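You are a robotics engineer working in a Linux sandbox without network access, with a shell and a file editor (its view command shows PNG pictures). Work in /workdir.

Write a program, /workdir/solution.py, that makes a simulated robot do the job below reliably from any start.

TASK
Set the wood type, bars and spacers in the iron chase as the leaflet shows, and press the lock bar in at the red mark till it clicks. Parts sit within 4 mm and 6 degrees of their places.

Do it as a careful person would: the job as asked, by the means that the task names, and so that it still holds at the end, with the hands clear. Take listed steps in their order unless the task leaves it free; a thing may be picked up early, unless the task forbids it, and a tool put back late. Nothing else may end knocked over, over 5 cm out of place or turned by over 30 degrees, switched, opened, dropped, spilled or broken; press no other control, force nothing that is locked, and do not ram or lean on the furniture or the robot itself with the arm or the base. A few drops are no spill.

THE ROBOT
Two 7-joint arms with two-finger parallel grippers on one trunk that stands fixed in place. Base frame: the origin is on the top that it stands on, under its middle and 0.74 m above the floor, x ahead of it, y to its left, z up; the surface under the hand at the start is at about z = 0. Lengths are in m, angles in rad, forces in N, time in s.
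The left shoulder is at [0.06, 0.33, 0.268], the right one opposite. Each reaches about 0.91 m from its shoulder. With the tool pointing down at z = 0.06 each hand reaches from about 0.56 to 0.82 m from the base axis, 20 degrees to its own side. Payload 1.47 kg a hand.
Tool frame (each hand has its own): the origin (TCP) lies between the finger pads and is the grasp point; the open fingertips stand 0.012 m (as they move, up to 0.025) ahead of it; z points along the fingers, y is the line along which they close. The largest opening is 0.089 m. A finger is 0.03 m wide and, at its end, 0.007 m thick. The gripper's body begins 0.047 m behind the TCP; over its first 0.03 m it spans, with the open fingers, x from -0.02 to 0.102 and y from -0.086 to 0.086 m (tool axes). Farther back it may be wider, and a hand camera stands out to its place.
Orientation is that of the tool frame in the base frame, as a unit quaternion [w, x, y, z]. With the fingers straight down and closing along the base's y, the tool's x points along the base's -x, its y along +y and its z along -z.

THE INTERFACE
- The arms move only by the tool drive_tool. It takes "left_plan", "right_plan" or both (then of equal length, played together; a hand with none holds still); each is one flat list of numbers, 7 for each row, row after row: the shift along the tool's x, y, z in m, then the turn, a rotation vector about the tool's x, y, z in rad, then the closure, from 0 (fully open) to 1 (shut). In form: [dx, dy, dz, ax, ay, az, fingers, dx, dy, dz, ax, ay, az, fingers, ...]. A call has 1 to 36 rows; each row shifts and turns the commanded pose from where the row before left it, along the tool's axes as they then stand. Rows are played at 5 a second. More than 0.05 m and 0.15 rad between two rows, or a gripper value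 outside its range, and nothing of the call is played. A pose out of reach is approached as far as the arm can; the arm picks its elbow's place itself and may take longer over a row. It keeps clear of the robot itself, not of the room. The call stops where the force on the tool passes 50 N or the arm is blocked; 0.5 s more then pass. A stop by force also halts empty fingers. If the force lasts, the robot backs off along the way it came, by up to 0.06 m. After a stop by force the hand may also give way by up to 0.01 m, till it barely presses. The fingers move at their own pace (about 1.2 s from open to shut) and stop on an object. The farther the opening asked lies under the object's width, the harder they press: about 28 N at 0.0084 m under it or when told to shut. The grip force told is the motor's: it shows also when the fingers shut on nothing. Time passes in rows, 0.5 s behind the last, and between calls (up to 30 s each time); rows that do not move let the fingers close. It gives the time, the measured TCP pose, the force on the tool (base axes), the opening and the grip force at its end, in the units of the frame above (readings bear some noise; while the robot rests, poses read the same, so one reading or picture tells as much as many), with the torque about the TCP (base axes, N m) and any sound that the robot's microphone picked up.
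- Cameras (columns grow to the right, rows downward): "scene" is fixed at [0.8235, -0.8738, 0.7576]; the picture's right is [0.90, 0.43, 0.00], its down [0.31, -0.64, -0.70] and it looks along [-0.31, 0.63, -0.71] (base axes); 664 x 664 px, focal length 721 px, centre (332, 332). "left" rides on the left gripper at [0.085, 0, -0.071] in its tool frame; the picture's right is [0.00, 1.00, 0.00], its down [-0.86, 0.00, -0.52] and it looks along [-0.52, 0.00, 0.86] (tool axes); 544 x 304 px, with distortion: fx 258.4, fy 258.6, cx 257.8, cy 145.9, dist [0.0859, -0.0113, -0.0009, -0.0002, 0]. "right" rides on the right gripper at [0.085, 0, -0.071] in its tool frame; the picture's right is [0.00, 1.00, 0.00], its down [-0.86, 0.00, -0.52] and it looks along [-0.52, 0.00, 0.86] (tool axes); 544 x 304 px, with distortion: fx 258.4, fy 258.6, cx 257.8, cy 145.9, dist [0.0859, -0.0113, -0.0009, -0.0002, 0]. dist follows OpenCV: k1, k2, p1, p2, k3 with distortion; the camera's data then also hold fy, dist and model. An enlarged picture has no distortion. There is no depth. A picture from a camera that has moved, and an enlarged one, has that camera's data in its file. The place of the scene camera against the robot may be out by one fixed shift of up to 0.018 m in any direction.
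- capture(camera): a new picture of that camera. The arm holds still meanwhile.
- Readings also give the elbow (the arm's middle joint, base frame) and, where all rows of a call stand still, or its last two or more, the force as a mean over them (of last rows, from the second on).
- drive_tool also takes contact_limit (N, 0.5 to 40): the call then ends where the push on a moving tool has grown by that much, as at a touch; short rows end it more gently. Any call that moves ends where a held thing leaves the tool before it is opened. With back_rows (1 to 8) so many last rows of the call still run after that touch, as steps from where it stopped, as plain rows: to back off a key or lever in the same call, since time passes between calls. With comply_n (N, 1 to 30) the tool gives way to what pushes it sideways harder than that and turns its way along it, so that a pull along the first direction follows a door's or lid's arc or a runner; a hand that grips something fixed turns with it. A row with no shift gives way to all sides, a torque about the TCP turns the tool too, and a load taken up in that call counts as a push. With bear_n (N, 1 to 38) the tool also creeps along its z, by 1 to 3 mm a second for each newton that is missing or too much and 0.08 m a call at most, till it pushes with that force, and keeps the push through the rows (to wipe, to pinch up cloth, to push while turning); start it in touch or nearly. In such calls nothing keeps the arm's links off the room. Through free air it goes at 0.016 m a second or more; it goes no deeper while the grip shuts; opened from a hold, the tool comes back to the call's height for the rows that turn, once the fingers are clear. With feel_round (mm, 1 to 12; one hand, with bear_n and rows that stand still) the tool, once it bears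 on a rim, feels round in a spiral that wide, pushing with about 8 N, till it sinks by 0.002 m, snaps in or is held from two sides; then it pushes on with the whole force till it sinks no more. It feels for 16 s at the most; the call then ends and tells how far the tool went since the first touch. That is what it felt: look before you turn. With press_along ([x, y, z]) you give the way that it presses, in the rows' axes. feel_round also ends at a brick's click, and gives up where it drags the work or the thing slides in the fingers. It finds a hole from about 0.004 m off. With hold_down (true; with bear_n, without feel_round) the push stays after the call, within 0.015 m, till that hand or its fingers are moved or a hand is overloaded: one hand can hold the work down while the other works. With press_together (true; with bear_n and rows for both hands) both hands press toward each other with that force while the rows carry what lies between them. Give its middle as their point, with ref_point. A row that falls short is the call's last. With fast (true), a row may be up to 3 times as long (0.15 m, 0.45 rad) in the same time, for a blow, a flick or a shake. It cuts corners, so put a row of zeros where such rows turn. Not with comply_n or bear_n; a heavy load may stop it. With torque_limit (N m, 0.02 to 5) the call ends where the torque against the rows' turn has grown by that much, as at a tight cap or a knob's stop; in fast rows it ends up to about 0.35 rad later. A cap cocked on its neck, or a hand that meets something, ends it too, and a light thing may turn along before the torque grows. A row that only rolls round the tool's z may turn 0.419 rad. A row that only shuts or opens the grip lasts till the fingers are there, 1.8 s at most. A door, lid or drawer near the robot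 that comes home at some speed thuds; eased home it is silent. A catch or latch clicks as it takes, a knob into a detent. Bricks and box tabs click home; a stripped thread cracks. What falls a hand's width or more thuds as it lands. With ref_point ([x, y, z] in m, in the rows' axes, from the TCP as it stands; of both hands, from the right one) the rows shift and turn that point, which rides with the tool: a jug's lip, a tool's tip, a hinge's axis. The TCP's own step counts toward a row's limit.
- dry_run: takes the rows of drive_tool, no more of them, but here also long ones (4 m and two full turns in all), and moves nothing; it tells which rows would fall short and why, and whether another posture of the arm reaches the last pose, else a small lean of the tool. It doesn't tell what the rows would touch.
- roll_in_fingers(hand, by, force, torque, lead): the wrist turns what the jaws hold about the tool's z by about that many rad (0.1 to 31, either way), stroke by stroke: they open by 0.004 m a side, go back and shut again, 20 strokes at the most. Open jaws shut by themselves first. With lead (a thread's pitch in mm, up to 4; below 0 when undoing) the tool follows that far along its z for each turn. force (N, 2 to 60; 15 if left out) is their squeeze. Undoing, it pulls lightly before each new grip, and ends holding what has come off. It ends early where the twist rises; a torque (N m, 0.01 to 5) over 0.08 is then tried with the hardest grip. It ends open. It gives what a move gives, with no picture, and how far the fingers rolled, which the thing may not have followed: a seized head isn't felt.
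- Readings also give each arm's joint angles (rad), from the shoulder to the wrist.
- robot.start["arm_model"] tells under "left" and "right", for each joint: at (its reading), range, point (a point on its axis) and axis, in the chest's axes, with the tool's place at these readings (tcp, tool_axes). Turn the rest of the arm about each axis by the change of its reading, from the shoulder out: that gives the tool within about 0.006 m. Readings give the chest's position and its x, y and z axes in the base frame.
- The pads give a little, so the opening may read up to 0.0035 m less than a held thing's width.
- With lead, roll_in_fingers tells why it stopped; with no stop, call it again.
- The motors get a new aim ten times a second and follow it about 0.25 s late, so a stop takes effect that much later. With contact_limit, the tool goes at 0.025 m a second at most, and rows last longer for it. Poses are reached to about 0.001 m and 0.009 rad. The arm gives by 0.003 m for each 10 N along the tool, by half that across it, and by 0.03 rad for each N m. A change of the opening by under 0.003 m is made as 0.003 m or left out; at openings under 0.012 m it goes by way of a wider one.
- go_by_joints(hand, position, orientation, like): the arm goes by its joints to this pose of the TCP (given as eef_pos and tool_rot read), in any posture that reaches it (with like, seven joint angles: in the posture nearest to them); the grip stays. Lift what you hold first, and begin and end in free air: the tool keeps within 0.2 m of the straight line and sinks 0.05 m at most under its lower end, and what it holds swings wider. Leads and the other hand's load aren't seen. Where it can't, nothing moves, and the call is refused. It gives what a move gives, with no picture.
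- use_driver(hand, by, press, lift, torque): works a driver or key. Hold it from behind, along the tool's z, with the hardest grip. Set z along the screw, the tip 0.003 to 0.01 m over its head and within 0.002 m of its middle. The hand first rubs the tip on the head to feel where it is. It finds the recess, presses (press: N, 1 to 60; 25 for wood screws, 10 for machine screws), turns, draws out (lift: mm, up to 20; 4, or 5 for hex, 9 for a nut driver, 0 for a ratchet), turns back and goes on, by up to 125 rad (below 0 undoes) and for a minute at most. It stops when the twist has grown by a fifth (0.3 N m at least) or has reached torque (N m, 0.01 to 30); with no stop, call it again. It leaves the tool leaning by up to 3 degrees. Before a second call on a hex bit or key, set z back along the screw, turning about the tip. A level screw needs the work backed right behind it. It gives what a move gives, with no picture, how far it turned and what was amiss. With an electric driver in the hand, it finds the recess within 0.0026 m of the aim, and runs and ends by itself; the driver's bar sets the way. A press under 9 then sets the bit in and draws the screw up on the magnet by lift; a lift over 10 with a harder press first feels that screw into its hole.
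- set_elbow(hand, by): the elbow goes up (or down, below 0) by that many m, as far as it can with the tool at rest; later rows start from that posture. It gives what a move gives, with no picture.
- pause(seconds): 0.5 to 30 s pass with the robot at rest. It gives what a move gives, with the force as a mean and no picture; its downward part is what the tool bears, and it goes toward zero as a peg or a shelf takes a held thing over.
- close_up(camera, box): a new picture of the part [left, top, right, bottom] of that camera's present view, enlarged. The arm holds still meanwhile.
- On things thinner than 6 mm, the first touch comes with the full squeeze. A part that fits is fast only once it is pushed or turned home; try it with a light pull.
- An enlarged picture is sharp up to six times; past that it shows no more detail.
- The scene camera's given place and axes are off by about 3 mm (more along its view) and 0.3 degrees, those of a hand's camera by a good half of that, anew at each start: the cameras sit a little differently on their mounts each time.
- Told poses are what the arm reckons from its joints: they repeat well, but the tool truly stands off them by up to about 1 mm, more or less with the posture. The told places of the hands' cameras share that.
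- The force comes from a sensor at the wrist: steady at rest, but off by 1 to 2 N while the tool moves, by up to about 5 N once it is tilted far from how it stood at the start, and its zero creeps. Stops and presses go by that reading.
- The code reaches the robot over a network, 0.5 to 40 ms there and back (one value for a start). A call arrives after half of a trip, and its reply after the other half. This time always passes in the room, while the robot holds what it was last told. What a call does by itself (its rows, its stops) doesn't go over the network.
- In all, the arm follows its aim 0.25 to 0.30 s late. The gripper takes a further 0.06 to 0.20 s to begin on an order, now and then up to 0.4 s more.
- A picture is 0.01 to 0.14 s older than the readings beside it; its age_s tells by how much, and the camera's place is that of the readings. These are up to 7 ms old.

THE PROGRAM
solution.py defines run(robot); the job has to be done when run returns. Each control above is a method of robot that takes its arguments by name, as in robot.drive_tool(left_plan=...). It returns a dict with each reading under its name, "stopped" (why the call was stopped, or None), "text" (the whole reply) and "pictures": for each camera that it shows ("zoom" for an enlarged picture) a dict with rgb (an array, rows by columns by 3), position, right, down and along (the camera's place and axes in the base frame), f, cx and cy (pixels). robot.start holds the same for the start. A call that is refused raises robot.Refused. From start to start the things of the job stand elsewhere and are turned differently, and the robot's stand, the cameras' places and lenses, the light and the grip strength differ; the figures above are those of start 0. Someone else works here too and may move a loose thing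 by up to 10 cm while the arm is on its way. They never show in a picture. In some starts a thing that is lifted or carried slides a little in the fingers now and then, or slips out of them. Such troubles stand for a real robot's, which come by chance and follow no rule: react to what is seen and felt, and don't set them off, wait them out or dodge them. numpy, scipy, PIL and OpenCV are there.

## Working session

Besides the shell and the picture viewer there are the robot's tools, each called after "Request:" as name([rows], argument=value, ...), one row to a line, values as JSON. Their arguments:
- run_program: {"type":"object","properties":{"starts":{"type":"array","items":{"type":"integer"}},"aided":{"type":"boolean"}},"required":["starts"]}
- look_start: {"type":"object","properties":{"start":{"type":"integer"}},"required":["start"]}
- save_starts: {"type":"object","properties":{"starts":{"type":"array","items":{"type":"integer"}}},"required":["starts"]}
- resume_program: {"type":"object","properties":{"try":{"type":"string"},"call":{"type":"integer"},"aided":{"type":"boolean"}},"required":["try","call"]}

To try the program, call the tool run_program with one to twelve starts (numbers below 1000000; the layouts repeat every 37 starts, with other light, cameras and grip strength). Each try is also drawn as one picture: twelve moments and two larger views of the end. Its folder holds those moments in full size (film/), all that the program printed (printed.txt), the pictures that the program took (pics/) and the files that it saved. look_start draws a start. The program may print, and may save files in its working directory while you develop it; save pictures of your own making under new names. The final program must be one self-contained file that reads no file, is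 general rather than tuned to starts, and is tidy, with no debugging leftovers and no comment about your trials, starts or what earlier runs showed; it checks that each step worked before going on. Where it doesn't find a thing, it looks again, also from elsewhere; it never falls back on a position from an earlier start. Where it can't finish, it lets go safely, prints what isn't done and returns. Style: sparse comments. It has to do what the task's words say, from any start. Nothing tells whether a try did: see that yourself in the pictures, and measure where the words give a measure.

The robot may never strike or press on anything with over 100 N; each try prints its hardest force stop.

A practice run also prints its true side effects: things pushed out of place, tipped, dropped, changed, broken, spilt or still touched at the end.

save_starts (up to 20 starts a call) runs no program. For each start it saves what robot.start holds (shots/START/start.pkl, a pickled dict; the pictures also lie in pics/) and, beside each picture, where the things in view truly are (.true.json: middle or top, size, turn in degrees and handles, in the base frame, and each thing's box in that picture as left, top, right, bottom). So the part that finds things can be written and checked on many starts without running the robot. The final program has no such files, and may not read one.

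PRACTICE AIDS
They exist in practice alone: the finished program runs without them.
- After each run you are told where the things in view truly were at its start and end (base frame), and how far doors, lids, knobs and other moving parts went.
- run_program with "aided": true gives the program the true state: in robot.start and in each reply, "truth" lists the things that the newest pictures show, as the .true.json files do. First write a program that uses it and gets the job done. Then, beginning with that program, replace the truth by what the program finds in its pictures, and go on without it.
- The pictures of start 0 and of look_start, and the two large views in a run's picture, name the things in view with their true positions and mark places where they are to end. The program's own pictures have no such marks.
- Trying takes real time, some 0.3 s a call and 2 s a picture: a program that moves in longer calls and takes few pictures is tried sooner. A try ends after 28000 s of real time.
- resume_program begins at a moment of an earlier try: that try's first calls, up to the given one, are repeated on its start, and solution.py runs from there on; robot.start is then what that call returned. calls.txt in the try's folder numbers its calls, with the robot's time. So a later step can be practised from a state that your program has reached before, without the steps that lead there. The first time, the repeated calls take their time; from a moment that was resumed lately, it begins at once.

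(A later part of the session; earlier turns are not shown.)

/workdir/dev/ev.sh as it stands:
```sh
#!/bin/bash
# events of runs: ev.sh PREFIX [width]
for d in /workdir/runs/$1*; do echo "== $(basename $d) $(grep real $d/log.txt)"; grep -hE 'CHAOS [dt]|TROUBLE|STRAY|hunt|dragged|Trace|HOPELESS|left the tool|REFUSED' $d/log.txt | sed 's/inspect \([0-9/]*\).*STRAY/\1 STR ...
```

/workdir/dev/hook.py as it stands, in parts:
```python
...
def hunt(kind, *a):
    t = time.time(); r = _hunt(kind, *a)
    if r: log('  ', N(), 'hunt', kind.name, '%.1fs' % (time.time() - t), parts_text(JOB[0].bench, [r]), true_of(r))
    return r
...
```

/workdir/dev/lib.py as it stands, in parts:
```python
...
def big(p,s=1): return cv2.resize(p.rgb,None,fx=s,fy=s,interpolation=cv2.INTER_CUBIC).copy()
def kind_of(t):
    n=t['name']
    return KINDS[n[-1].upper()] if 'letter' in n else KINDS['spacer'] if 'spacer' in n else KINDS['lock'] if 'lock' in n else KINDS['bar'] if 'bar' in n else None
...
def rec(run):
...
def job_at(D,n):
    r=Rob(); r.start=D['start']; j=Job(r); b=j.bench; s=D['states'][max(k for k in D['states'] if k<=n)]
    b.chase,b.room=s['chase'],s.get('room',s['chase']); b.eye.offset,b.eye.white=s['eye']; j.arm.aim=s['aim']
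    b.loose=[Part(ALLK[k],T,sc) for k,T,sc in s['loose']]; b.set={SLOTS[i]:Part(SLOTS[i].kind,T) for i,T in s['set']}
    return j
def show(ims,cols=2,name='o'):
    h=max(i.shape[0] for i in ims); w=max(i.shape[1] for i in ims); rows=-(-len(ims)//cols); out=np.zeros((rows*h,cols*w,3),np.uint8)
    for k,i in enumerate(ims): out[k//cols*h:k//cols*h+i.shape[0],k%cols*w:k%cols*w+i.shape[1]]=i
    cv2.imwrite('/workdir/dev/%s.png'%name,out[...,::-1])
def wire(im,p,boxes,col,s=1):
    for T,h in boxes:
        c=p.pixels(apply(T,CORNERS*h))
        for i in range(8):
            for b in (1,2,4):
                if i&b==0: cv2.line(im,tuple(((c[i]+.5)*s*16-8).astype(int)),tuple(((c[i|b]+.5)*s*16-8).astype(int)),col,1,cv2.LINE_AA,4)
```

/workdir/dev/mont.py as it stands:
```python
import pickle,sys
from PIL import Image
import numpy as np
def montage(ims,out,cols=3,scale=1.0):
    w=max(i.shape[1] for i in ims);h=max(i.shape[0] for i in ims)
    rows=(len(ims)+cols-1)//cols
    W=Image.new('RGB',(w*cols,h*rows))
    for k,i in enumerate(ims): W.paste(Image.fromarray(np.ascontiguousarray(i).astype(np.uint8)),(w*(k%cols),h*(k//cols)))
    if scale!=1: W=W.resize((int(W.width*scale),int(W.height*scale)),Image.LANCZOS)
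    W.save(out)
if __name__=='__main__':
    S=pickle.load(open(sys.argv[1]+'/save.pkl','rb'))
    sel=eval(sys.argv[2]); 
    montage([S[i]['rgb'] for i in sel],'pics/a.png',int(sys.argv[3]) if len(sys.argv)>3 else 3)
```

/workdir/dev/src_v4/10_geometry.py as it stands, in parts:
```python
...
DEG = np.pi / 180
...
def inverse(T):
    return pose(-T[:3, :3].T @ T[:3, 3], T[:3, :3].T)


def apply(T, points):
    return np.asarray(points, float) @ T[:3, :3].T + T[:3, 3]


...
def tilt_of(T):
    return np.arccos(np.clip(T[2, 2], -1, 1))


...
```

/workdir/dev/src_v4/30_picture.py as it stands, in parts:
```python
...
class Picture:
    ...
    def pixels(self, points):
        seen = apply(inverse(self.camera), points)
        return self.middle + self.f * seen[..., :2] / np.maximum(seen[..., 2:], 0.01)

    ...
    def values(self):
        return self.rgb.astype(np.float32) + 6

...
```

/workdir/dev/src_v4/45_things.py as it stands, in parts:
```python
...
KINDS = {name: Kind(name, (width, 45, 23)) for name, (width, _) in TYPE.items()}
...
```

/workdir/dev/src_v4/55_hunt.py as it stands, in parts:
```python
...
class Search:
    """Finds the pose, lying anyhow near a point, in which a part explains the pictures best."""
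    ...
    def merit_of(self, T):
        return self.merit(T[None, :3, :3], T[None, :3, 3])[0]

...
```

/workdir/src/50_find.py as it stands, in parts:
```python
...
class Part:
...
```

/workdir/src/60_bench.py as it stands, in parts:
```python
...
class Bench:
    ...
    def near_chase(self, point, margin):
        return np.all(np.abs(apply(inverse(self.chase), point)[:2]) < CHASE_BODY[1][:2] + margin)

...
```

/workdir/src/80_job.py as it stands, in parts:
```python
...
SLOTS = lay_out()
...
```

Request:
run_program(starts=[39,41,43,46,49,53], aided=true)

```text
start 39: the program ran to its end; ended at 1444 s after 730 calls; force stops 0; side effects: none; picture: runs/027_start39/film.png
truly, at the start (base frame, m): furniture bar middle [0.331, -0.249, 0.018], turned -45.0 degrees; blank spacer middle [0.673, -0.409, 0.018], turned -22.0 degrees; poster letter o middle [0.822, -0.552, 0.021], turned 51.0 degrees; poster letter p middle [0.437, -0.289, 0.021], turned 120.0 degrees; poster letter e middle [0.349, -0.045, 0.021], turned 17.0 degrees; poster letter n middle [0.79, -0.59, 0.021], turned -123.0 degrees; blank spacer middle [0.703, -0.525, 0.018], turned -39.0 degrees; furniture bar middle [0.663, -0.564, 0.018], turned 128.0 degrees; poster letter s middle [0.483, -0.196, 0.021], turned -47.0 degrees; poster letter t middle [0.655, -0.477, 0.021], turned -45.0 degrees; poster letter u middle [0.312, -0.101, 0.021], turned 97.0 degrees; poster letter d middle [0.771, -0.485, 0.021], turned -67.0 degrees; poster letter i middle [0.31, -0.182, 0.021], turned 47.0 degrees; poster letter o middle [0.394, -0.223, 0.021], turned 29.0 degrees; furniture bar middle [0.295, -0.285, 0.018], turned -45.0 degrees; lock bar middle [0.62, -0.61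, 0.02], turned -45.0 degrees
truly, at the end (base frame, m): furniture bar middle [0.412, -0.311, 0.029], turned -38.0 degrees; blank spacer middle [0.504, -0.31, 0.023], turned -45.0 degrees; poster letter o middle [0.409, -0.55, 0.012], turned -34.0 degrees; poster letter p middle [0.557, -0.363, 0.026], turned -45.0 degrees; poster letter e middle [0.539, -0.345, 0.026], turned -45.0 degrees; poster letter n middle [0.521, -0.327, 0.026], turned -45.0 degrees; blank spacer middle [0.593, -0.4, 0.023], turned 135.0 degrees; furniture bar middle [0.571, -0.334, 0.023], turned 135.0 degrees; poster letter s middle [0.483, -0.196, 0.021], turned -47.0 degrees; poster letter t middle [0.655, -0.477, 0.021], turned -45.0 degrees; poster letter u middle [0.312, -0.101, 0.021], turned 97.0 degrees; poster letter d middle [0.771, -0.485, 0.021], turned -67.0 degrees; poster letter i middle [0.31, -0.182, 0.021], turned 47.0 degrees; poster letter o middle [0.576, -0.382, 0.026], turned -45.0 degrees; furniture bar middle [0.528, -0.377, 0.023], turned -45.0 degrees; lock bar middle [0.62, -0.61, 0.02], turned -45.0 degrees
Stopped: no O was found.
Not done: the O (part 9) is not in its place; the I (part 10) is not in its place; the D (part 11) is not in its place; the U (part 12) is not in its place; the T (part 13) is not in its place; the S (part 14) is not in its place; the bar (part 15) is not in its place; the lock (part 16) is not in its place; the lock bar has not clicked.

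start 41: the program ran to its end; ended at 1649 s after 887 calls; force stops 0; side effects: none; picture: runs/027_start41/film.png
truly, at the start (base frame, m): furniture bar middle [0.314, -0.164, 0.018], turned 138.0 degrees; blank spacer middle [0.709, -0.351, 0.018], turned -47.0 degrees; poster letter o middle [0.805, -0.448, 0.021], turned -53.0 degrees; poster letter p middle [0.429, -0.18, 0.021], turned -45.0 degrees; poster letter e middle [0.373, -0.02, 0.021], turned -48.0 degrees; poster letter n middle [0.763, -0.496, 0.021], turned 166.0 degrees; blank spacer middle [0.703, -0.454, 0.018], turned -39.0 degrees; furniture bar middle [0.656, -0.503, 0.018], turned -45.0 degrees; poster letter s middle [0.494, -0.107, 0.021], turned 153.0 degrees; poster letter t middle [0.655, -0.406, 0.021], turned -45.0 degrees; poster letter u middle [0.435, -0.077, 0.021], turned -41.0 degrees; poster letter d middle [0.757, -0.4, 0.021], turned -42.0 degrees; poster letter i middle [0.277, -0.051, 0.021], turned -96.0 degrees; poster letter o middle [0.397, -0.12, 0.021], turned -151.0 degrees; furniture bar middle [0.295, -0.214, 0.018], turned -45.0 degrees; lock bar middle [0.558, -0.532, 0.019], turned -178.0 degrees
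truly, at the end (base frame, m): furniture bar middle [0.571, -0.263, 0.023], turned 135.0 degrees; blank spacer middle [0.504, -0.24, 0.023], turned 135.0 degrees; poster letter o middle [0.463, -0.285, 0.026], turned -45.0 degrees; poster letter p middle [0.557, -0.293, 0.026], turned -45.0 degrees; poster letter e middle [0.539, -0.275, 0.026], turned -45.0 degrees; poster letter n middle [0.521, -0.257, 0.026], turned -45.0 degrees; blank spacer middle [0.593, -0.329, 0.023], turned -45.0 degrees; furniture bar middle [0.528, -0.307, 0.023], turned 135.0 degrees; poster letter s middle [0.548, -0.37, 0.026], turned -45.0 degrees; poster letter t middle [0.529, -0.352, 0.026], turned -45.0 degrees; poster letter u middle [0.511, -0.333, 0.026], turned -45.0 degrees; poster letter d middle [0.492, -0.314, 0.026], turned -45.0 degrees; poster letter i middle [0.478, -0.3, 0.026], turned -45.0 degrees; poster letter o middle [0.576, -0.312, 0.026], turned 135.0 degrees; furniture bar middle [0.485, -0.35, 0.023], turned -45.0 degrees; lock bar middle [0.47, -0.364, 0.025], turned 135.0 degrees
The forme is set and the lock bar has clicked.

start 43: the program ran to its end; ended at 1492 s after 854 calls; force stops 0; side effects: none; picture: runs/027_start43/film.png
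truly, at the start (base frame, m): furniture bar middle [0.331, -0.178, 0.018], turned -45.0 degrees; blank spacer middle [0.709, -0.351, 0.018], turned -47.0 degrees; poster letter o middle [0.854, -0.499, 0.021], turned -36.0 degrees; poster letter p middle [0.472, -0.185, 0.021], turned -134.0 degrees; poster letter e middle [0.387, -0.029, 0.021], turned -47.0 degrees; poster letter n middle [0.773, -0.575, 0.021], turned -41.0 degrees; blank spacer middle [0.703, -0.454, 0.018], turned -39.0 degrees; furniture bar middle [0.656, -0.503, 0.018], turned -45.0 degrees; poster letter s middle [0.483, -0.125, 0.021], turned -47.0 degrees; poster letter t middle [0.655, -0.406, 0.021], turned -45.0 degrees; poster letter u middle [0.435, -0.077, 0.021], turned -41.0 degrees; poster letter d middle [0.736, -0.4, 0.021], turned 102.0 degrees; poster letter i middle [0.313, -0.055, 0.021], turned 27.0 degrees; poster letter o middle [0.373, -0.117, 0.021], turned 35.0 degrees; furniture bar middle [0.254, -0.221, 0.017], turned -72.0 degrees; lock bar middle [0.62, -0.54, 0.02], turned -45.0 degrees
truly, at the end (base frame, m): furniture bar middle [0.528, -0.307, 0.023], turned -45.0 degrees; blank spacer middle [0.504, -0.24, 0.023], turned -45.0 degrees; poster letter o middle [0.463, -0.285, 0.026], turned 135.0 degrees; poster letter p middle [0.557, -0.293, 0.026], turned -45.0 degrees; poster letter e middle [0.539, -0.275, 0.026], turned -45.0 degrees; poster letter n middle [0.521, -0.257, 0.026], turned -45.0 degrees; blank spacer middle [0.593, -0.329, 0.023], turned -45.0 degrees; furniture bar middle [0.571, -0.264, 0.023], turned -45.0 degrees; poster letter s middle [0.548, -0.37, 0.026], turned -45.0 degrees; poster letter t middle [0.529, -0.351, 0.026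], turned -45.0 degrees; poster letter u middle [0.511, -0.333, 0.026], turned -45.0 degrees; poster letter d middle [0.492, -0.314, 0.026], turned -45.0 degrees; poster letter i middle [0.477, -0.3, 0.026], turned 135.0 degrees; poster letter o middle [0.576, -0.312, 0.026], turned -45.0 degrees; furniture bar middle [0.484, -0.35, 0.023], turned 135.0 degrees; lock bar middle [0.47, -0.364, 0.025], turned -45.0 degrees
The forme is set and the lock bar has clicked.

start 46: the program ran to its end; ended at 1272 s after 760 calls; force stops 0; side effects: none; picture: runs/027_start46/film.png
truly, at the start (base frame, m): furniture bar middle [0.331, -0.249, 0.018], turned -45.0 degrees; blank spacer middle [0.715, -0.439, 0.018], turned -99.0 degrees; poster letter o middle [0.805, -0.518, 0.021], turned -53.0 degrees; poster letter p middle [0.445, -0.249, 0.021], turned 56.0 degrees; poster letter e middle [0.395, -0.081, 0.021], turned 121.0 degrees; poster letter n middle [0.751, -0.573, 0.021], turned -44.0 degrees; blank spacer middle [0.703, -0.525, 0.018], turned -39.0 degrees; furniture bar middle [0.656, -0.574, 0.018], turned -45.0 degrees; poster letter s middle [0.498, -0.225, 0.021], turned 65.0 degrees; poster letter t middle [0.655, -0.477, 0.021], turned -45.0 degrees; poster letter u middle [0.448, -0.151, 0.021], turned 155.0 degrees; poster letter d middle [0.757, -0.47, 0.021], turned -42.0 degrees; poster letter i middle [0.32, -0.074, 0.021], turned -176.0 degrees; poster letter o middle [0.38, -0.202, 0.021], turned -45.0 degrees; furniture bar middle [0.312, -0.326, 0.018], turned -71.0 degrees; lock bar middle [0.62, -0.61, 0.02], turned -45.0 degrees
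truly, at the end (base frame, m): furniture bar middle [0.485, -0.421, 0.023], turned 135.0 degrees; blank spacer middle [0.593, -0.399, 0.023], turned 135.0 degrees; poster letter o middle [0.463, -0.356, 0.026], turned -45.0 degrees; poster letter p middle [0.557, -0.363, 0.026], turned -45.0 degrees; poster letter e middle [0.539, -0.345, 0.026], turned -45.0 degrees; poster letter n middle [0.521, -0.327, 0.026], turned 135.0 degrees; blank spacer middle [0.504, -0.31, 0.023], turned -45.0 degrees; furniture bar middle [0.528, -0.377, 0.023], turned -45.0 degrees; poster letter s middle [0.548, -0.441, 0.026], turned -45.0 degrees; poster letter t middle [0.53, -0.423, 0.026], turned -45.0 degrees; poster letter u middle [0.511, -0.405, 0.026], turned -45.0 degrees; poster letter d middle [0.492, -0.385, 0.026], turned -45.0 degrees; poster letter i middle [0.477, -0.37, 0.026], turned 135.0 degrees; poster letter o middle [0.576, -0.382, 0.026], turned 135.0 degrees; furniture bar middle [0.571, -0.334, 0.023], turned -45.0 degrees; lock bar middle [0.47, -0.435, 0.025], turned -45.0 degrees
The forme is set and the lock bar has clicked.

start 49: the program ran to its end; ended at 1304 s after 702 calls; force stops 0; side effects: none; picture: runs/027_start49/film.png
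truly, at the start (base frame, m): furniture bar middle [0.331, -0.178, 0.018], turned -45.0 degrees; blank spacer middle [0.709, -0.351, 0.018], turned -47.0 degrees; poster letter o middle [0.888, -0.461, 0.019], turned -40.0 degrees; poster letter p middle [0.429, -0.18, 0.021], turned -45.0 degrees; poster letter e middle [0.387, -0.029, 0.021], turned -47.0 degrees; poster letter n middle [0.769, -0.583, 0.021], turned -3.0 degrees; blank spacer middle [0.703, -0.47, 0.018], turned -1.0 degrees; furniture bar middle [0.656, -0.503, 0.018], turned -45.0 degrees; poster letter s middle [0.483, -0.125, 0.021], turned -47.0 degrees; poster letter t middle [0.643, -0.374, 0.021], turned -40.0 degrees; poster letter u middle [0.41, -0.089, 0.021], turned -130.0 degrees; poster letter d middle [0.757, -0.4, 0.021], turned -42.0 degrees; poster letter i middle [0.32, -0.045, 0.021], turned 156.0 degrees; poster letter o middle [0.352, -0.127, 0.021], turned -150.0 degrees; furniture bar middle [0.295, -0.214, 0.018], turned -45.0 degrees; lock bar middle [0.602, -0.562, 0.02], turned 97.0 degrees
truly, at the end (base frame, m): furniture bar middle [0.528, -0.307, 0.023], turned 135.0 degrees; blank spacer middle [0.504, -0.24, 0.023], turned -45.0 degrees; poster letter o middle [0.463, -0.285, 0.026], turned -45.0 degrees; poster letter p middle [0.557, -0.292, 0.026], turned -45.0 degrees; poster letter e middle [0.539, -0.275, 0.026], turned -45.0 degrees; poster letter n middle [0.521, -0.257, 0.026], turned 135.0 degrees; blank spacer middle [0.593, -0.328, 0.023], turned -45.0 degrees; furniture bar middle [0.571, -0.263, 0.023], turned -45.0 degrees; poster letter s middle [0.548, -0.37, 0.026], turned -45.0 degrees; poster letter t middle [0.529, -0.351, 0.026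], turned -45.0 degrees; poster letter u middle [0.511, -0.333, 0.026], turned -45.0 degrees; poster letter d middle [0.492, -0.314, 0.026], turned -45.0 degrees; poster letter i middle [0.477, -0.3, 0.026], turned -45.0 degrees; poster letter o middle [0.576, -0.311, 0.026], turned 135.0 degrees; furniture bar middle [0.484, -0.35, 0.023], turned 135.0 degrees; lock bar middle [0.47, -0.364, 0.025], turned 135.0 degrees
The forme is set and the lock bar has clicked.

start 53: the program ran to its end; ended at 1256 s after 536 calls; force stops 1, the hardest at 50 N; side effects: none; picture: runs/027_start53/film.png
truly, at the start (base frame, m): furniture bar middle [0.296, -0.214, 0.018], turned -45.0 degrees; blank spacer middle [0.663, -0.363, 0.018], turned -136.0 degrees; poster letter o middle [0.827, -0.493, 0.021], turned -58.0 degrees; poster letter p middle [0.404, -0.231, 0.021], turned -99.0 degrees; poster letter e middle [0.351, -0.064, 0.021], turned -47.0 degrees; poster letter n middle [0.775, -0.56, 0.021], turned -17.0 degrees; blank spacer middle [0.668, -0.489, 0.018], turned -39.0 degrees; furniture bar middle [0.621, -0.539, 0.018], turned -45.0 degrees; poster letter s middle [0.47, -0.182, 0.021], turned 116.0 degrees; poster letter t middle [0.592, -0.439, 0.021], turned -110.0 degrees; poster letter d middle [0.717, -0.443, 0.021], turned 159.0 degrees; poster letter o middle [0.357, -0.177, 0.021], turned -101.0 degrees; furniture bar middle [0.257, -0.285, 0.018], turned -60.0 degrees; lock bar middle [0.585, -0.575, 0.02], turned -45.0 degrees; iron chase middle [0.484, -0.35, 0.019], turned -45.0 degrees; titanium white pail handle middle [0.482, 0.28, 0.105], turned to 126.0 degrees (shut -126.0, open 126.0)
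truly, at the end (base frame, m): furniture bar middle [0.296, -0.214, 0.018], turned -45.0 degrees; blank spacer middle [0.469, -0.275, 0.023], turned 135.0 degrees; poster letter o middle [0.544, -0.363, 0.037], turned 125.0 degrees; poster letter p middle [0.521, -0.329, 0.026], turned -45.0 degrees; poster letter e middle [0.503, -0.31, 0.026], turned -45.0 degrees; poster letter n middle [0.486, -0.292, 0.026], turned -45.0 degrees; blank spacer middle [0.668, -0.489, 0.018], turned -39.0 degrees; furniture bar middle [0.536, -0.299, 0.023], turned -45.0 degrees; poster letter s middle [0.47, -0.182, 0.021], turned 116.0 degrees; poster letter t middle [0.592, -0.439, 0.021], turned -110.0 degrees; poster letter u middle [0.343, -0.558, 0.012], turned -90.0 degrees; poster letter d middle [0.717, -0.443, 0.021], turned 159.0 degrees; poster letter i middle [0.235, -0.108, 0.021], turned 40.0 degrees; poster letter o middle [0.509, -0.387, 0.027], turned 151.0 degrees; furniture bar middle [0.257, -0.285, 0.018], turned -60.0 degrees; lock bar middle [0.585, -0.575, 0.02], turned -45.0 degrees
truly, parts that move: titanium white pail handle turns from -126 (shut) to 126 (open) degrees: 126 at the start, 126 to 126 on the way, 126 at the end
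Stopped: no O was found.
Not done: the O (part 6) is not in its place; the spacer (part 7) is not in its place; the bar (part 8) is not in its place; the O (part 9) is not in its place; the I (part 10) is not in its place; the D (part 11) is not in its place; the U (part 12) is not in its place; the T (part 13) is not in its place; the S (part 14) is not in its place; the bar (part 15) is not in its place; the lock (part 16) is not in its place; the lock bar has not clicked.
```

```bash
cd /workdir; dev/ev.sh 027 95 | grep -v 'lower TROUBLE the hand was stopped\|hunt'
```

```text
== 027_start39 real 2041 s
 #75 touch_top TROUBLE the spacer is no longer where it was
 #141 drive row 7 (right hand): the held thing left the tool [-0.4, -0.4, 0.2]
 CHAOS drop N row 7 at [ 25.2 -158.5 63.7]
 CHAOS drop N row 13 at [-33.7 27.8 65. ]
 CHAOS drop bar row 1 at [-171.3 -28.9 61.4]
 CHAOS drop bar row 5 at [-55.5 -11.6 62.5]
 CHAOS drop O row 0 at [ 51.1 -247.7 84.9]
 #423 lower TROUBLE the O met something in the chase
 #446 lower TROUBLE the O met something in the chase
 CHAOS drop O row 9 at [-54.3 -34.3 84.7]
 #487 pick TROUBLE the O is no longer where it was
 #503 pick TROUBLE the O is no longer where it was
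 #563 lower TROUBLE the O met something in the chase
 CHAOS drop O row 7 at [-31.8 -50.1 73.2]
 #599 pick TROUBLE the O is no longer where it was
 #614 pick TROUBLE the O is no longer where it was
HOPELESS no O was found Trace
== 027_start41 real 2227 s
 CHAOS drop bar row 4 at [103.5 16.2 62.8]
 CHAOS drop bar row 12 at [ 2.5 59. 62.1]
 CHAOS drop bar row 0 at [ 3.4 58.8 70.1]
 CHAOS drop E row 7 at [-87.3 48.4 65.3]
 CHAOS drop O row 3 at [-114.7 43.8 64.9]
 CHAOS drop spacer row 26 at [73.1 28.5 73.3]
 #426 dragged spacer(53,-17,11 t90 0.82)
 #486 lower TROUBLE the spacer met something in the chase
 #495 4/6 STRAY P(12,41,12 t0 0.46) O(40,40,12 t0 0.40)
 CHAOS drop I row 1 at [-293.4 0.1 64.8]
== 027_start43 real 2021 s
 #56 lower TROUBLE the bar met something in the chase
 #256 drive row 1 (right hand): the held thing left the tool [0.4, 0.2, -0.4]
 CHAOS drop O row 3 at [-242. 38.9 59. ]
 CHAOS drop spacer row 1 at [ 223.1 -146.6 64.8]
 CHAOS drop spacer row 13 at [73.2 28. 64.4]
 CHAOS drop O row 19 at [-54.2 -34.5 63.4]
 CHAOS drop D row 7 at [148.7 59.7 62.9]
 CHAOS drop D row 0 at [ 44.7 -220.8 64.2]
 CHAOS drop D row 8 at [-10.8 -33.8 64.4]
 #782 drive row 7 (right hand): the held thing left the tool ['heard: thud'] [0.3, 0.1, 0.0]
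 #782 put_down TROUBLE the hand was stopped on its way
== 027_start46 real 1802 s
 CHAOS drop bar row 11 at [ 2.7 58.5 62.1]
 CHAOS drop P row 6 at [-115.9 44.1 65.2]
 CHAOS drop spacer row 1 at [ 138.1 -146.7 64. ]
 CHAOS drop bar row 1 at [-171.3 -27.9 63.1]
 CHAOS drop bar row 1 at [-172.1 -27.5 62.4]
 CHAOS drop O row 8 at [ 40.8 -99.2 63. ]
 CHAOS drop O row 5 at [ 2.2 -149.6 64.1]
== 027_start49 real 1819 s
 CHAOS drop N row 0 at [ 138.2 -222.4 63.6]
 CHAOS drop E row 4 at [-148.8 67.8 63.8]
 CHAOS drop E row 3 at [ 139.4 -215.4 65.2]
 CHAOS drop P row 1 at [-97.1 30.1 64.2]
 CHAOS drop spacer row 1 at [186.4 25.1 62.8]
 CHAOS drop spacer row 0 at [222.4 27.8 65.2]
 CHAOS drop I row 5 at [-162.1 4.8 64. ]
== 027_start53 real 1944 s
 CHAOS drop N row 0 at [ 138.6 -176.6 62.7]
 CHAOS drop O row 3 at [-96.4 28.3 64.2]
 CHAOS drop O row 12 at [46.5 27.4 63.6]
 CHAOS drop O row 10 at [ 60.7 -14.4 73.8]
 #314 pick TROUBLE the O is no longer where it was
 #329 pick TROUBLE the O is no longer where it was
 #357 lower TROUBLE the O met something in the chase
 CHAOS drop O row 13 at [45.8 29.1 64.7]
HOPELESS no O was found Trace
```

```bash
cd /workdir; sed -n '/CHAOS drop O row 12/,$p' runs/027_start53/log.txt | grep -v ' round \|go_by' | sed 's/TRUE-EST//; s/  */ /g' | cut -c1-150 | head -48
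```

```text
 CHAOS drop O row 12 at [46.5 27.4 63.6]
 #262 lower TROUBLE the hand was stopped on its way
 #267 hunt O 9.1s O(42,-10,13 t90 0.52) [ 1.2 -0.3 -0.9] yaw -23 tilt 90
 #271 inspect 5/5 P(-1.0,-0.1,0.1|0.94) [ 0.1 -0.2 0. ] yaw -0 tilt 0 
#271 recovered
#275 t=501 SLOT 5 O(343,141,7 t0 0.77) loose 11 [-0.1 0.6 0.1] yaw 0 tilt 0
 #281 picked O open 53 width 26.8 read 27.1 lean 15 [0.3 0.1 0.1] yaw 0 tilt 0
 #283 drive cont=3.0 row 12 touch [0.4, 0.0, 1.1]
 #285 released [ 149.9 -244.8 -2.4] [ -0. 0.1 -90.1]
 #285 staged [ 150. -245. -2.5] [ -0. -0. -90.]
#289 t=535 SLOT 5 O(150,-245,-2 t0 0.84) loose 11 [-0.1 -0.1 0.1] yaw -0 tilt 0
 #295 picked O open 63 width 45.0 read 44.9 lean 0 [-0.2 -0.3 0.1] yaw -0 tilt 0
 CHAOS drop O row 10 at [ 60.7 -14.4 73.8]
 #297 lower TROUBLE the hand was stopped on its way
 #302 hunt O 12.9s O(42,-10,13 t90 0.52) [ 1.6 -0.2 -0.9] yaw -30 tilt 90
 #307 inspect 5/5 P(-1.1,-0.0,0.1|0.95) [ 0. -0.1 0. ] yaw -0 tilt 0 
#307 recovered
 #312 hunt O 3.6s O(51,-9,18 t57 0.66) [-7.2 -0.6 -5.8] yaw -31 tilt 90
#312 t=583 SLOT 5 O(51,-9,18 t57 0.66) loose 10 [-7.2 -0.6 -5.8] yaw -31 tilt 90
 #314 pick TROUBLE the O is no longer where it was
 #319 hunt O 8.6s O(42,-10,13 t90 0.48) [ 1. -0.4 -0.9] yaw -30 tilt 90
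 #323 inspect 5/5 P(-1.1,-0.1,0.1|0.92) [0.1 0.1 0. ] yaw -0 tilt 0 
#323 recovered
 #327 hunt O 3.2s O(50,-10,18 t58 0.65) [-7. -0.3 -5.2] yaw -31 tilt 90
#327 t=633 SLOT 5 O(50,-10,18 t58 0.65) loose 10 [-7. -0.3 -5.2] yaw -31 tilt 90
 #329 pick TROUBLE the O is no longer where it was
 #335 hunt O 9.7s O(42,-10,13 t90 0.52) [ 1.4 0. -0.9] yaw -30 tilt 90
 #339 inspect 5/5 P(-1.0,0.0,0.1|0.95) [ 0. -0.3 0. ] yaw -0 tilt 0 
#339 recovered
 #343 hunt O 5.4s O(45,-9,16 t101 0.71) [-1.5 -0.5 -3.1] yaw -19 tilt 90
 #347 hunt O 5.6s O(42,-10,16 t95 0.72) [ 1. -0.1 -3.4] yaw -26 tilt 90
#347 t=701 SLOT 5 O(78,-68,25 t0 0.73) loose 10 [-0.6 -0.2 1. ] yaw -1 tilt 0
 #353 picked O open 63 width 45.0 read 44.9 lean 0 [ 0.2 -0.4 1. ] yaw -0 tilt 0
 #355 held [0. 0. 0.] [0. 0. 0.] 0.66 [-0.1 0.1 0.2] yaw -0 tilt 0
 #357 drive cont=4.0 row 3 touch [-0.7, 0.2, 1.4]
 #357 lower TROUBLE the O met something in the chase
 #360 drive cont=3.0 row 13 touch [-0.3, 0.1, 1.1]
 #362 released [ 250.7 -244.5 -3.4] [-0.1 -0. -0. ]
 #362 staged [ 250. -245. -2.5] [0. 0. 0.]
 #366 inspect 5/5 P(-1.0,-0.2,0.0|0.93) [ 0.1 -0. -0. ] yaw 0 tilt 0 
#366 recovered
#370 t=745 SLOT 5 O(250,-244,-2 t0 0.80) loose 10 [0.4 0.3 0.1] yaw -0 tilt 0
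 #376 picked O open 63 width 45.0 read 44.9 lean 0 [0.5 0.2 0.1] yaw 0 tilt 0
 #377 drive row 15 (right hand): the force on the tool passed its limit at 50 N (the readings are from after the stop) [-0.4, 0.1, 0.3]
 CHAOS drop O row 13 at [45.8 29.1 64.7]
 #378 lower TROUBLE the hand was stopped on its way
 #383 hunt O 16.3s O(42,-8,13 t90 0.45) [ 1.1 -0.4 -0.9] yaw -1 tilt 90
 #387 inspect 5/5 P(-1.0,-0.2,0.1|0.93) [ 0.1 0. -0. ] yaw -0 tilt 0 
```

```bash
cd /workdir; sed -n '/CHAOS drop O row 0/,$p' runs/027_start39/log.txt | grep -v ' round \|go_by' | sed 's/TRUE-EST//; s/  */ /g' | cut -c1-140 | head -64
```

```text
 CHAOS drop O row 0 at [ 51.1 -247.7 84.9]
 #403 lower TROUBLE the hand was stopped on its way
#409 recovered
#413 t=734 SLOT 8 O(48,-243,-2 t0 0.77) loose 8 [0.3 0.5 0.4] yaw 0 tilt 0
 #419 picked O open 63 width 45.0 read 44.7 lean 0 [0.4 0.7 0.4] yaw 0 tilt 0
 #421 held [0. 0. 0.] [0. 0. 0.] 0.65 [0.8 0.1 0.4] yaw -0 tilt 0
 #423 drive cont=4.0 row 4 touch [-0.1, -2.1, 2.1]
 #423 lower TROUBLE the O met something in the chase
 #426 drive cont=3.0 row 13 touch [0.3, -1.1, 0.7]
 #428 released [ 150.6 -184.2 -2.6] [-0.1 0.1 -0. ]
 #428 staged [ 150. -185. -2.5] [0. 0. 0.]
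 #432 inspect 8/8 ba(0.0,1.5,-0.1|0.78) [0.8 0.1 0.3] yaw 0 tilt 0 
#432 recovered
#436 t=770 SLOT 8 O(150,-183,-2 t0 0.83) loose 8 [ 0.7 -0.6 0.4] yaw -0 tilt 0
 #442 picked O open 63 width 45.0 read 44.7 lean 0 [ 0.9 -0.3 0.4] yaw -0 tilt 0
 #444 held [0. 0. 0.] [0. 0. 0.] 0.69 [ 0.8 -0.5 -0.4] yaw -0 tilt 0
 #446 drive cont=4.0 row 3 touch [-0.1, -2.0, 2.1]
 #446 lower TROUBLE the O met something in the chase
 #449 drive cont=3.0 row 12 touch [0.1, -1.6, 0.4]
 #451 released [ 151.2 -185.4 -2.6] [-0.1 -0. -0.4]
 #451 staged [ 150. -185. -2.5] [0. 0. 0.]
 #455 inspect 8/8 ba(-0.1,1.4,-0.1|0.76) [ 1. -0.1 0.3] yaw 0 tilt 0 
#455 recovered
#459 t=804 SLOT 8 O(151,-185,-2 t0 0.82) loose 8 [ 0.3 -0.5 0.4] yaw 0 tilt 0
 #465 picked O open 63 width 45.0 read 44.7 lean 0 [ 0.5 -0.3 0.4] yaw 0 tilt 0
 CHAOS drop O row 9 at [-54.3 -34.3 84.7]
 #467 lower TROUBLE the hand was stopped on its way
 #476 inspect 8/8 ba(-0.2,1.4,-0.1|0.70) [0.9 0.2 0.3] yaw 0 tilt 0 
#476 recovered
 #481 hunt O 4.0s O(-7,-15,13 t177 0.76) [1.6 1.3 7.1] yaw -2 tilt 150
 #485 hunt O 4.0s O(-7,-15,13 t179 0.80) [1.7 1. 6.5] yaw -2 tilt 150
#485 t=852 SLOT 8 O(-7,-15,13 t179 0.80) loose 8 [1.7 1. 6.5] yaw -2 tilt 150
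 #487 pick TROUBLE the O is no longer where it was
 #492 hunt O 5.6s O(-7,-15,12 t177 0.81) [1.9 1.1 7.6] yaw -3 tilt 150
 #496 inspect 8/8 ba(-0.1,1.5,-0.0|0.73) [0.9 0.1 0.3] yaw 0 tilt 0 
#496 recovered
 #501 hunt O 4.8s O(-7,-15,14 t179 0.79) [1.7 0.9 6.4] yaw -2 tilt 150
#501 t=889 SLOT 8 O(-7,-15,14 t179 0.79) loose 8 [1.7 0.9 6.4] yaw -2 tilt 150
 #503 pick TROUBLE the O is no longer where it was
 #508 hunt O 4.8s O(-7,-15,13 t178 0.80) [1.7 1.1 7.2] yaw -2 tilt 150
 #512 inspect 8/8 ba(-0.1,1.5,-0.1|0.75) [0.9 0.1 0.3] yaw 0 tilt 0 
#512 recovered
 #516 hunt O 3.3s O(-7,-15,13 t179 0.77) [1.8 1.1 6.6] yaw -3 tilt 150
 #520 hunt O 8.2s O(-8,-15,13 t177 0.81) [2.1 1. 7. ] yaw -2 tilt 150
 #524 hunt O 4.4s O(-6,-14,19 t155 0.84) [1. 0.2 1.2] yaw -0 tilt 150
#524 t=947 SLOT 8 O(-6,-14,19 t155 0.84) loose 8 [1. 0.2 1.2] yaw -0 tilt 150
 #530 picked O open 54 width 45.0 read 45.5 lean 51 [0.7 0.5 0.2] yaw -0 tilt 150
 #532 drive cont=3.0 row 13 touch [0.2, -1.9, 0.9]
 #534 released [ -49.6 -245. -0.8] [-100.6 42.1 101. ]
 #534 staged [ -50. -245. -0.6] [-100.8 41.8 100.8]
 #538 hunt O 4.7s O(-51,-245,-1 t90 0.81) [ 0.8 0.1 -0.5] yaw -26 tilt 90
#538 t=981 SLOT 8 O(-51,-245,-1 t90 0.81) loose 8 [ 0.8 0.1 -0.5] yaw -26 tilt 90
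 #544 picked O open 63 width 45.0 read 44.7 lean 36 [ 1.1 -0.5 -0.5] yaw -29 tilt 90
 #547 drive cont=3.0 row 12 touch [0.1, -2.2, 0.5]
 #549 released [ 51. -185.2 -2.2] [ 0.2 0. -89.9]
 #549 staged [ 50. -185. -2.5] [ -0. -0. -90.]
#553 t=1017 SLOT 8 O(50,-185,-2 t0 0.84) loose 8 [ 0.2 -0.3 0.4] yaw 0 tilt 0
 #559 picked O open 63 width 45.0 read 44.7 lean 0 [ 0.4 -0.6 0.4] yaw 0 tilt 0
 #561 held [0. 0. 0.] [0. 0. 0.] 0.69 [ 1. -0.2 0.3] yaw 0 tilt 0
 #563 drive cont=4.0 row 4 touch [0.1, -2.5, 1.6]
 #563 lower TROUBLE the O met something in the chase
 #566 drive cont=3.0 row 12 touch [0.2, -2.0, 0.3]
 #568 released [ 151.7 -185.3 -2.6] [-0.1 -0.1 -0.2]
 #568 staged [ 150. -185. -2.5] [0. 0. 0.]
```

```bash
cd /workdir/dev; cat > k6.py <<'E'
# hunt with chosen looks: k6.py RUN kind N1,N2 N3 ...
from lib import *
import lib
run,kind=sys.argv[1],KINDS[sys.argv[2]]
R,P,S,D=rec(run); ims=[]
for group in sys.argv[3:]:
    ns=[int(x) for x in group.split(',')]; j=job_at(D,ns[0]); b=j.bench
    Ls=[min(D['looks'],key=lambda L:abs(L['n']-n)) for n in ns]; L=Ls[0]
    pics=[p for L in Ls for p in [P[i] for i in sorted(P) if i<=L['n']][-L['count']:]]
    b.chase=L['chase']; b.set={SLOTS[i]:Part(SLOTS[i].kind,T) for i,T in L['set']}
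    TR=[t for p in pics for t in p.truth or [] if kind_of(t) is kind]
    def txt(p):
        if p is None: return None
        t=min(TR,key=lambda t:np.linalg.norm(t['centre']-p.place))
        return '%s t%.0f %.2f | err %.1f t%d'%(np.round(apply(inverse(b.room),p.place)*1e3).astype(int),tilt_of(p.T)/DEG,p.score,np.linalg.norm(t['centre']-p.place)*1e3,t['tilt'])
    if not hasattr(Search,'old'): Search.old=Search.best
    def bp(s):
        r=s.old(); print('      search',txt(Part(kind,r,0)),'merit %.0f'%s.merit_of(r)); return r
    Search.best=bp
    known=[*b.set.values(),*(p for p in b.loose if p.score>=0.62 and p.kind is not kind)]
    t=time.time(); r=hunt(kind,pics,b.scenery,known,lambda x:b.near_chase(x,0.02)); print(group,txt(r),'%.0fs'%(time.time()-t))
    for p in pics[:1]:
        if r:
            c=p.pixels(r.place).astype(int); im=big(p,3); wire(im,p,r.solids,(0,255,0),3)
            x,y=np.clip(c[0]*3-180,0,im.shape[1]-360),np.clip(c[1]*3-150,0,im.shape[0]-300); ims.append(im[y:y+300,x:x+360])
if ims: show(ims[:6],3)
E
python3 k6.py 027_start53 O 267 312 343 312,319 343,347 & python3 - <<'E'
import subprocess,time,shutil
E
wait; cp o.png o1.png; python3 k6.py 027_start39 O 481 485 524 485,492 520,524; python3 -c "
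import cv2,numpy as np
a,b=cv2.imread('o1.png'),cv2.imread('o.png'); cv2.imwrite('o.png',np.vstack([a[:300],b[:300]]))"
```

```text
      search [ 41 -10  13] t91 0.00 | err 2.1 t90 merit 246
267 [ 42 -10  13] t90 0.52 | err 1.5 t90 4s
      search [ 53 -10  16] t60 0.00 | err 10.1 t90 merit 235
      search [50 -9 15] t78 0.00 | err 6.7 t90 merit 220
      search [ 78 -68  25] t6 0.00 | err 1.2 t0 merit 174
312 [ 47 -10  17] t79 0.75 | err 5.9 t90 9s
      search [45 -9 13] t97 0.00 | err 1.8 t90 merit 213
      search [46 -9 13] t86 0.00 | err 3.0 t90 merit 208
343 [45 -9 16] t101 0.71 | err 3.5 t90 7s
      search [ 42 -10  13] t94 0.00 | err 1.9 t90 merit 432
      search [50 -9 18] t62 0.00 | err 8.8 t90 merit 399
      search [ 78 -68  25] t3 0.00 | err 0.7 t0 merit 243
312,319 [ 43 -10  13] t90 0.59 | err 1.0 t90 17s
      search [42 -9 13] t94 0.00 | err 1.7 t90 merit 414
      search [45 -9 18] t97 0.00 | err 5.8 t90 merit 381
      search [ 78 -68  26] t3 0.00 | err 0.6 t0 merit 183
343,347 [ 43 -10  16] t97 0.59 | err 3.9 t90 17s
      search [ -7 -16  11] t180 0.00 | err 8.9 t150 merit 280
481 [ -7 -15  13] t179 0.77 | err 7.6 t150 4s
      search [ -8 -16  11] t178 0.00 | err 9.2 t150 merit 281
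485 [ -7 -15  13] t179 0.80 | err 6.8 t150 4s
      search [ -7 -14  17] t152 0.00 | err 3.0 t150 merit 274
524 [ -6 -14  19] t155 0.84 | err 1.6 t150 4s
      search [ -8 -16  11] t178 0.00 | err 9.0 t150 merit 552
485,492 [ -7 -15  13] t179 0.78 | err 7.3 t150 7s
      search [ -8 -17  11] t179 0.00 | err 9.4 t150 merit 547
520,524 [ -7 -15  13] t179 0.79 | err 7.0 t150 7s
```

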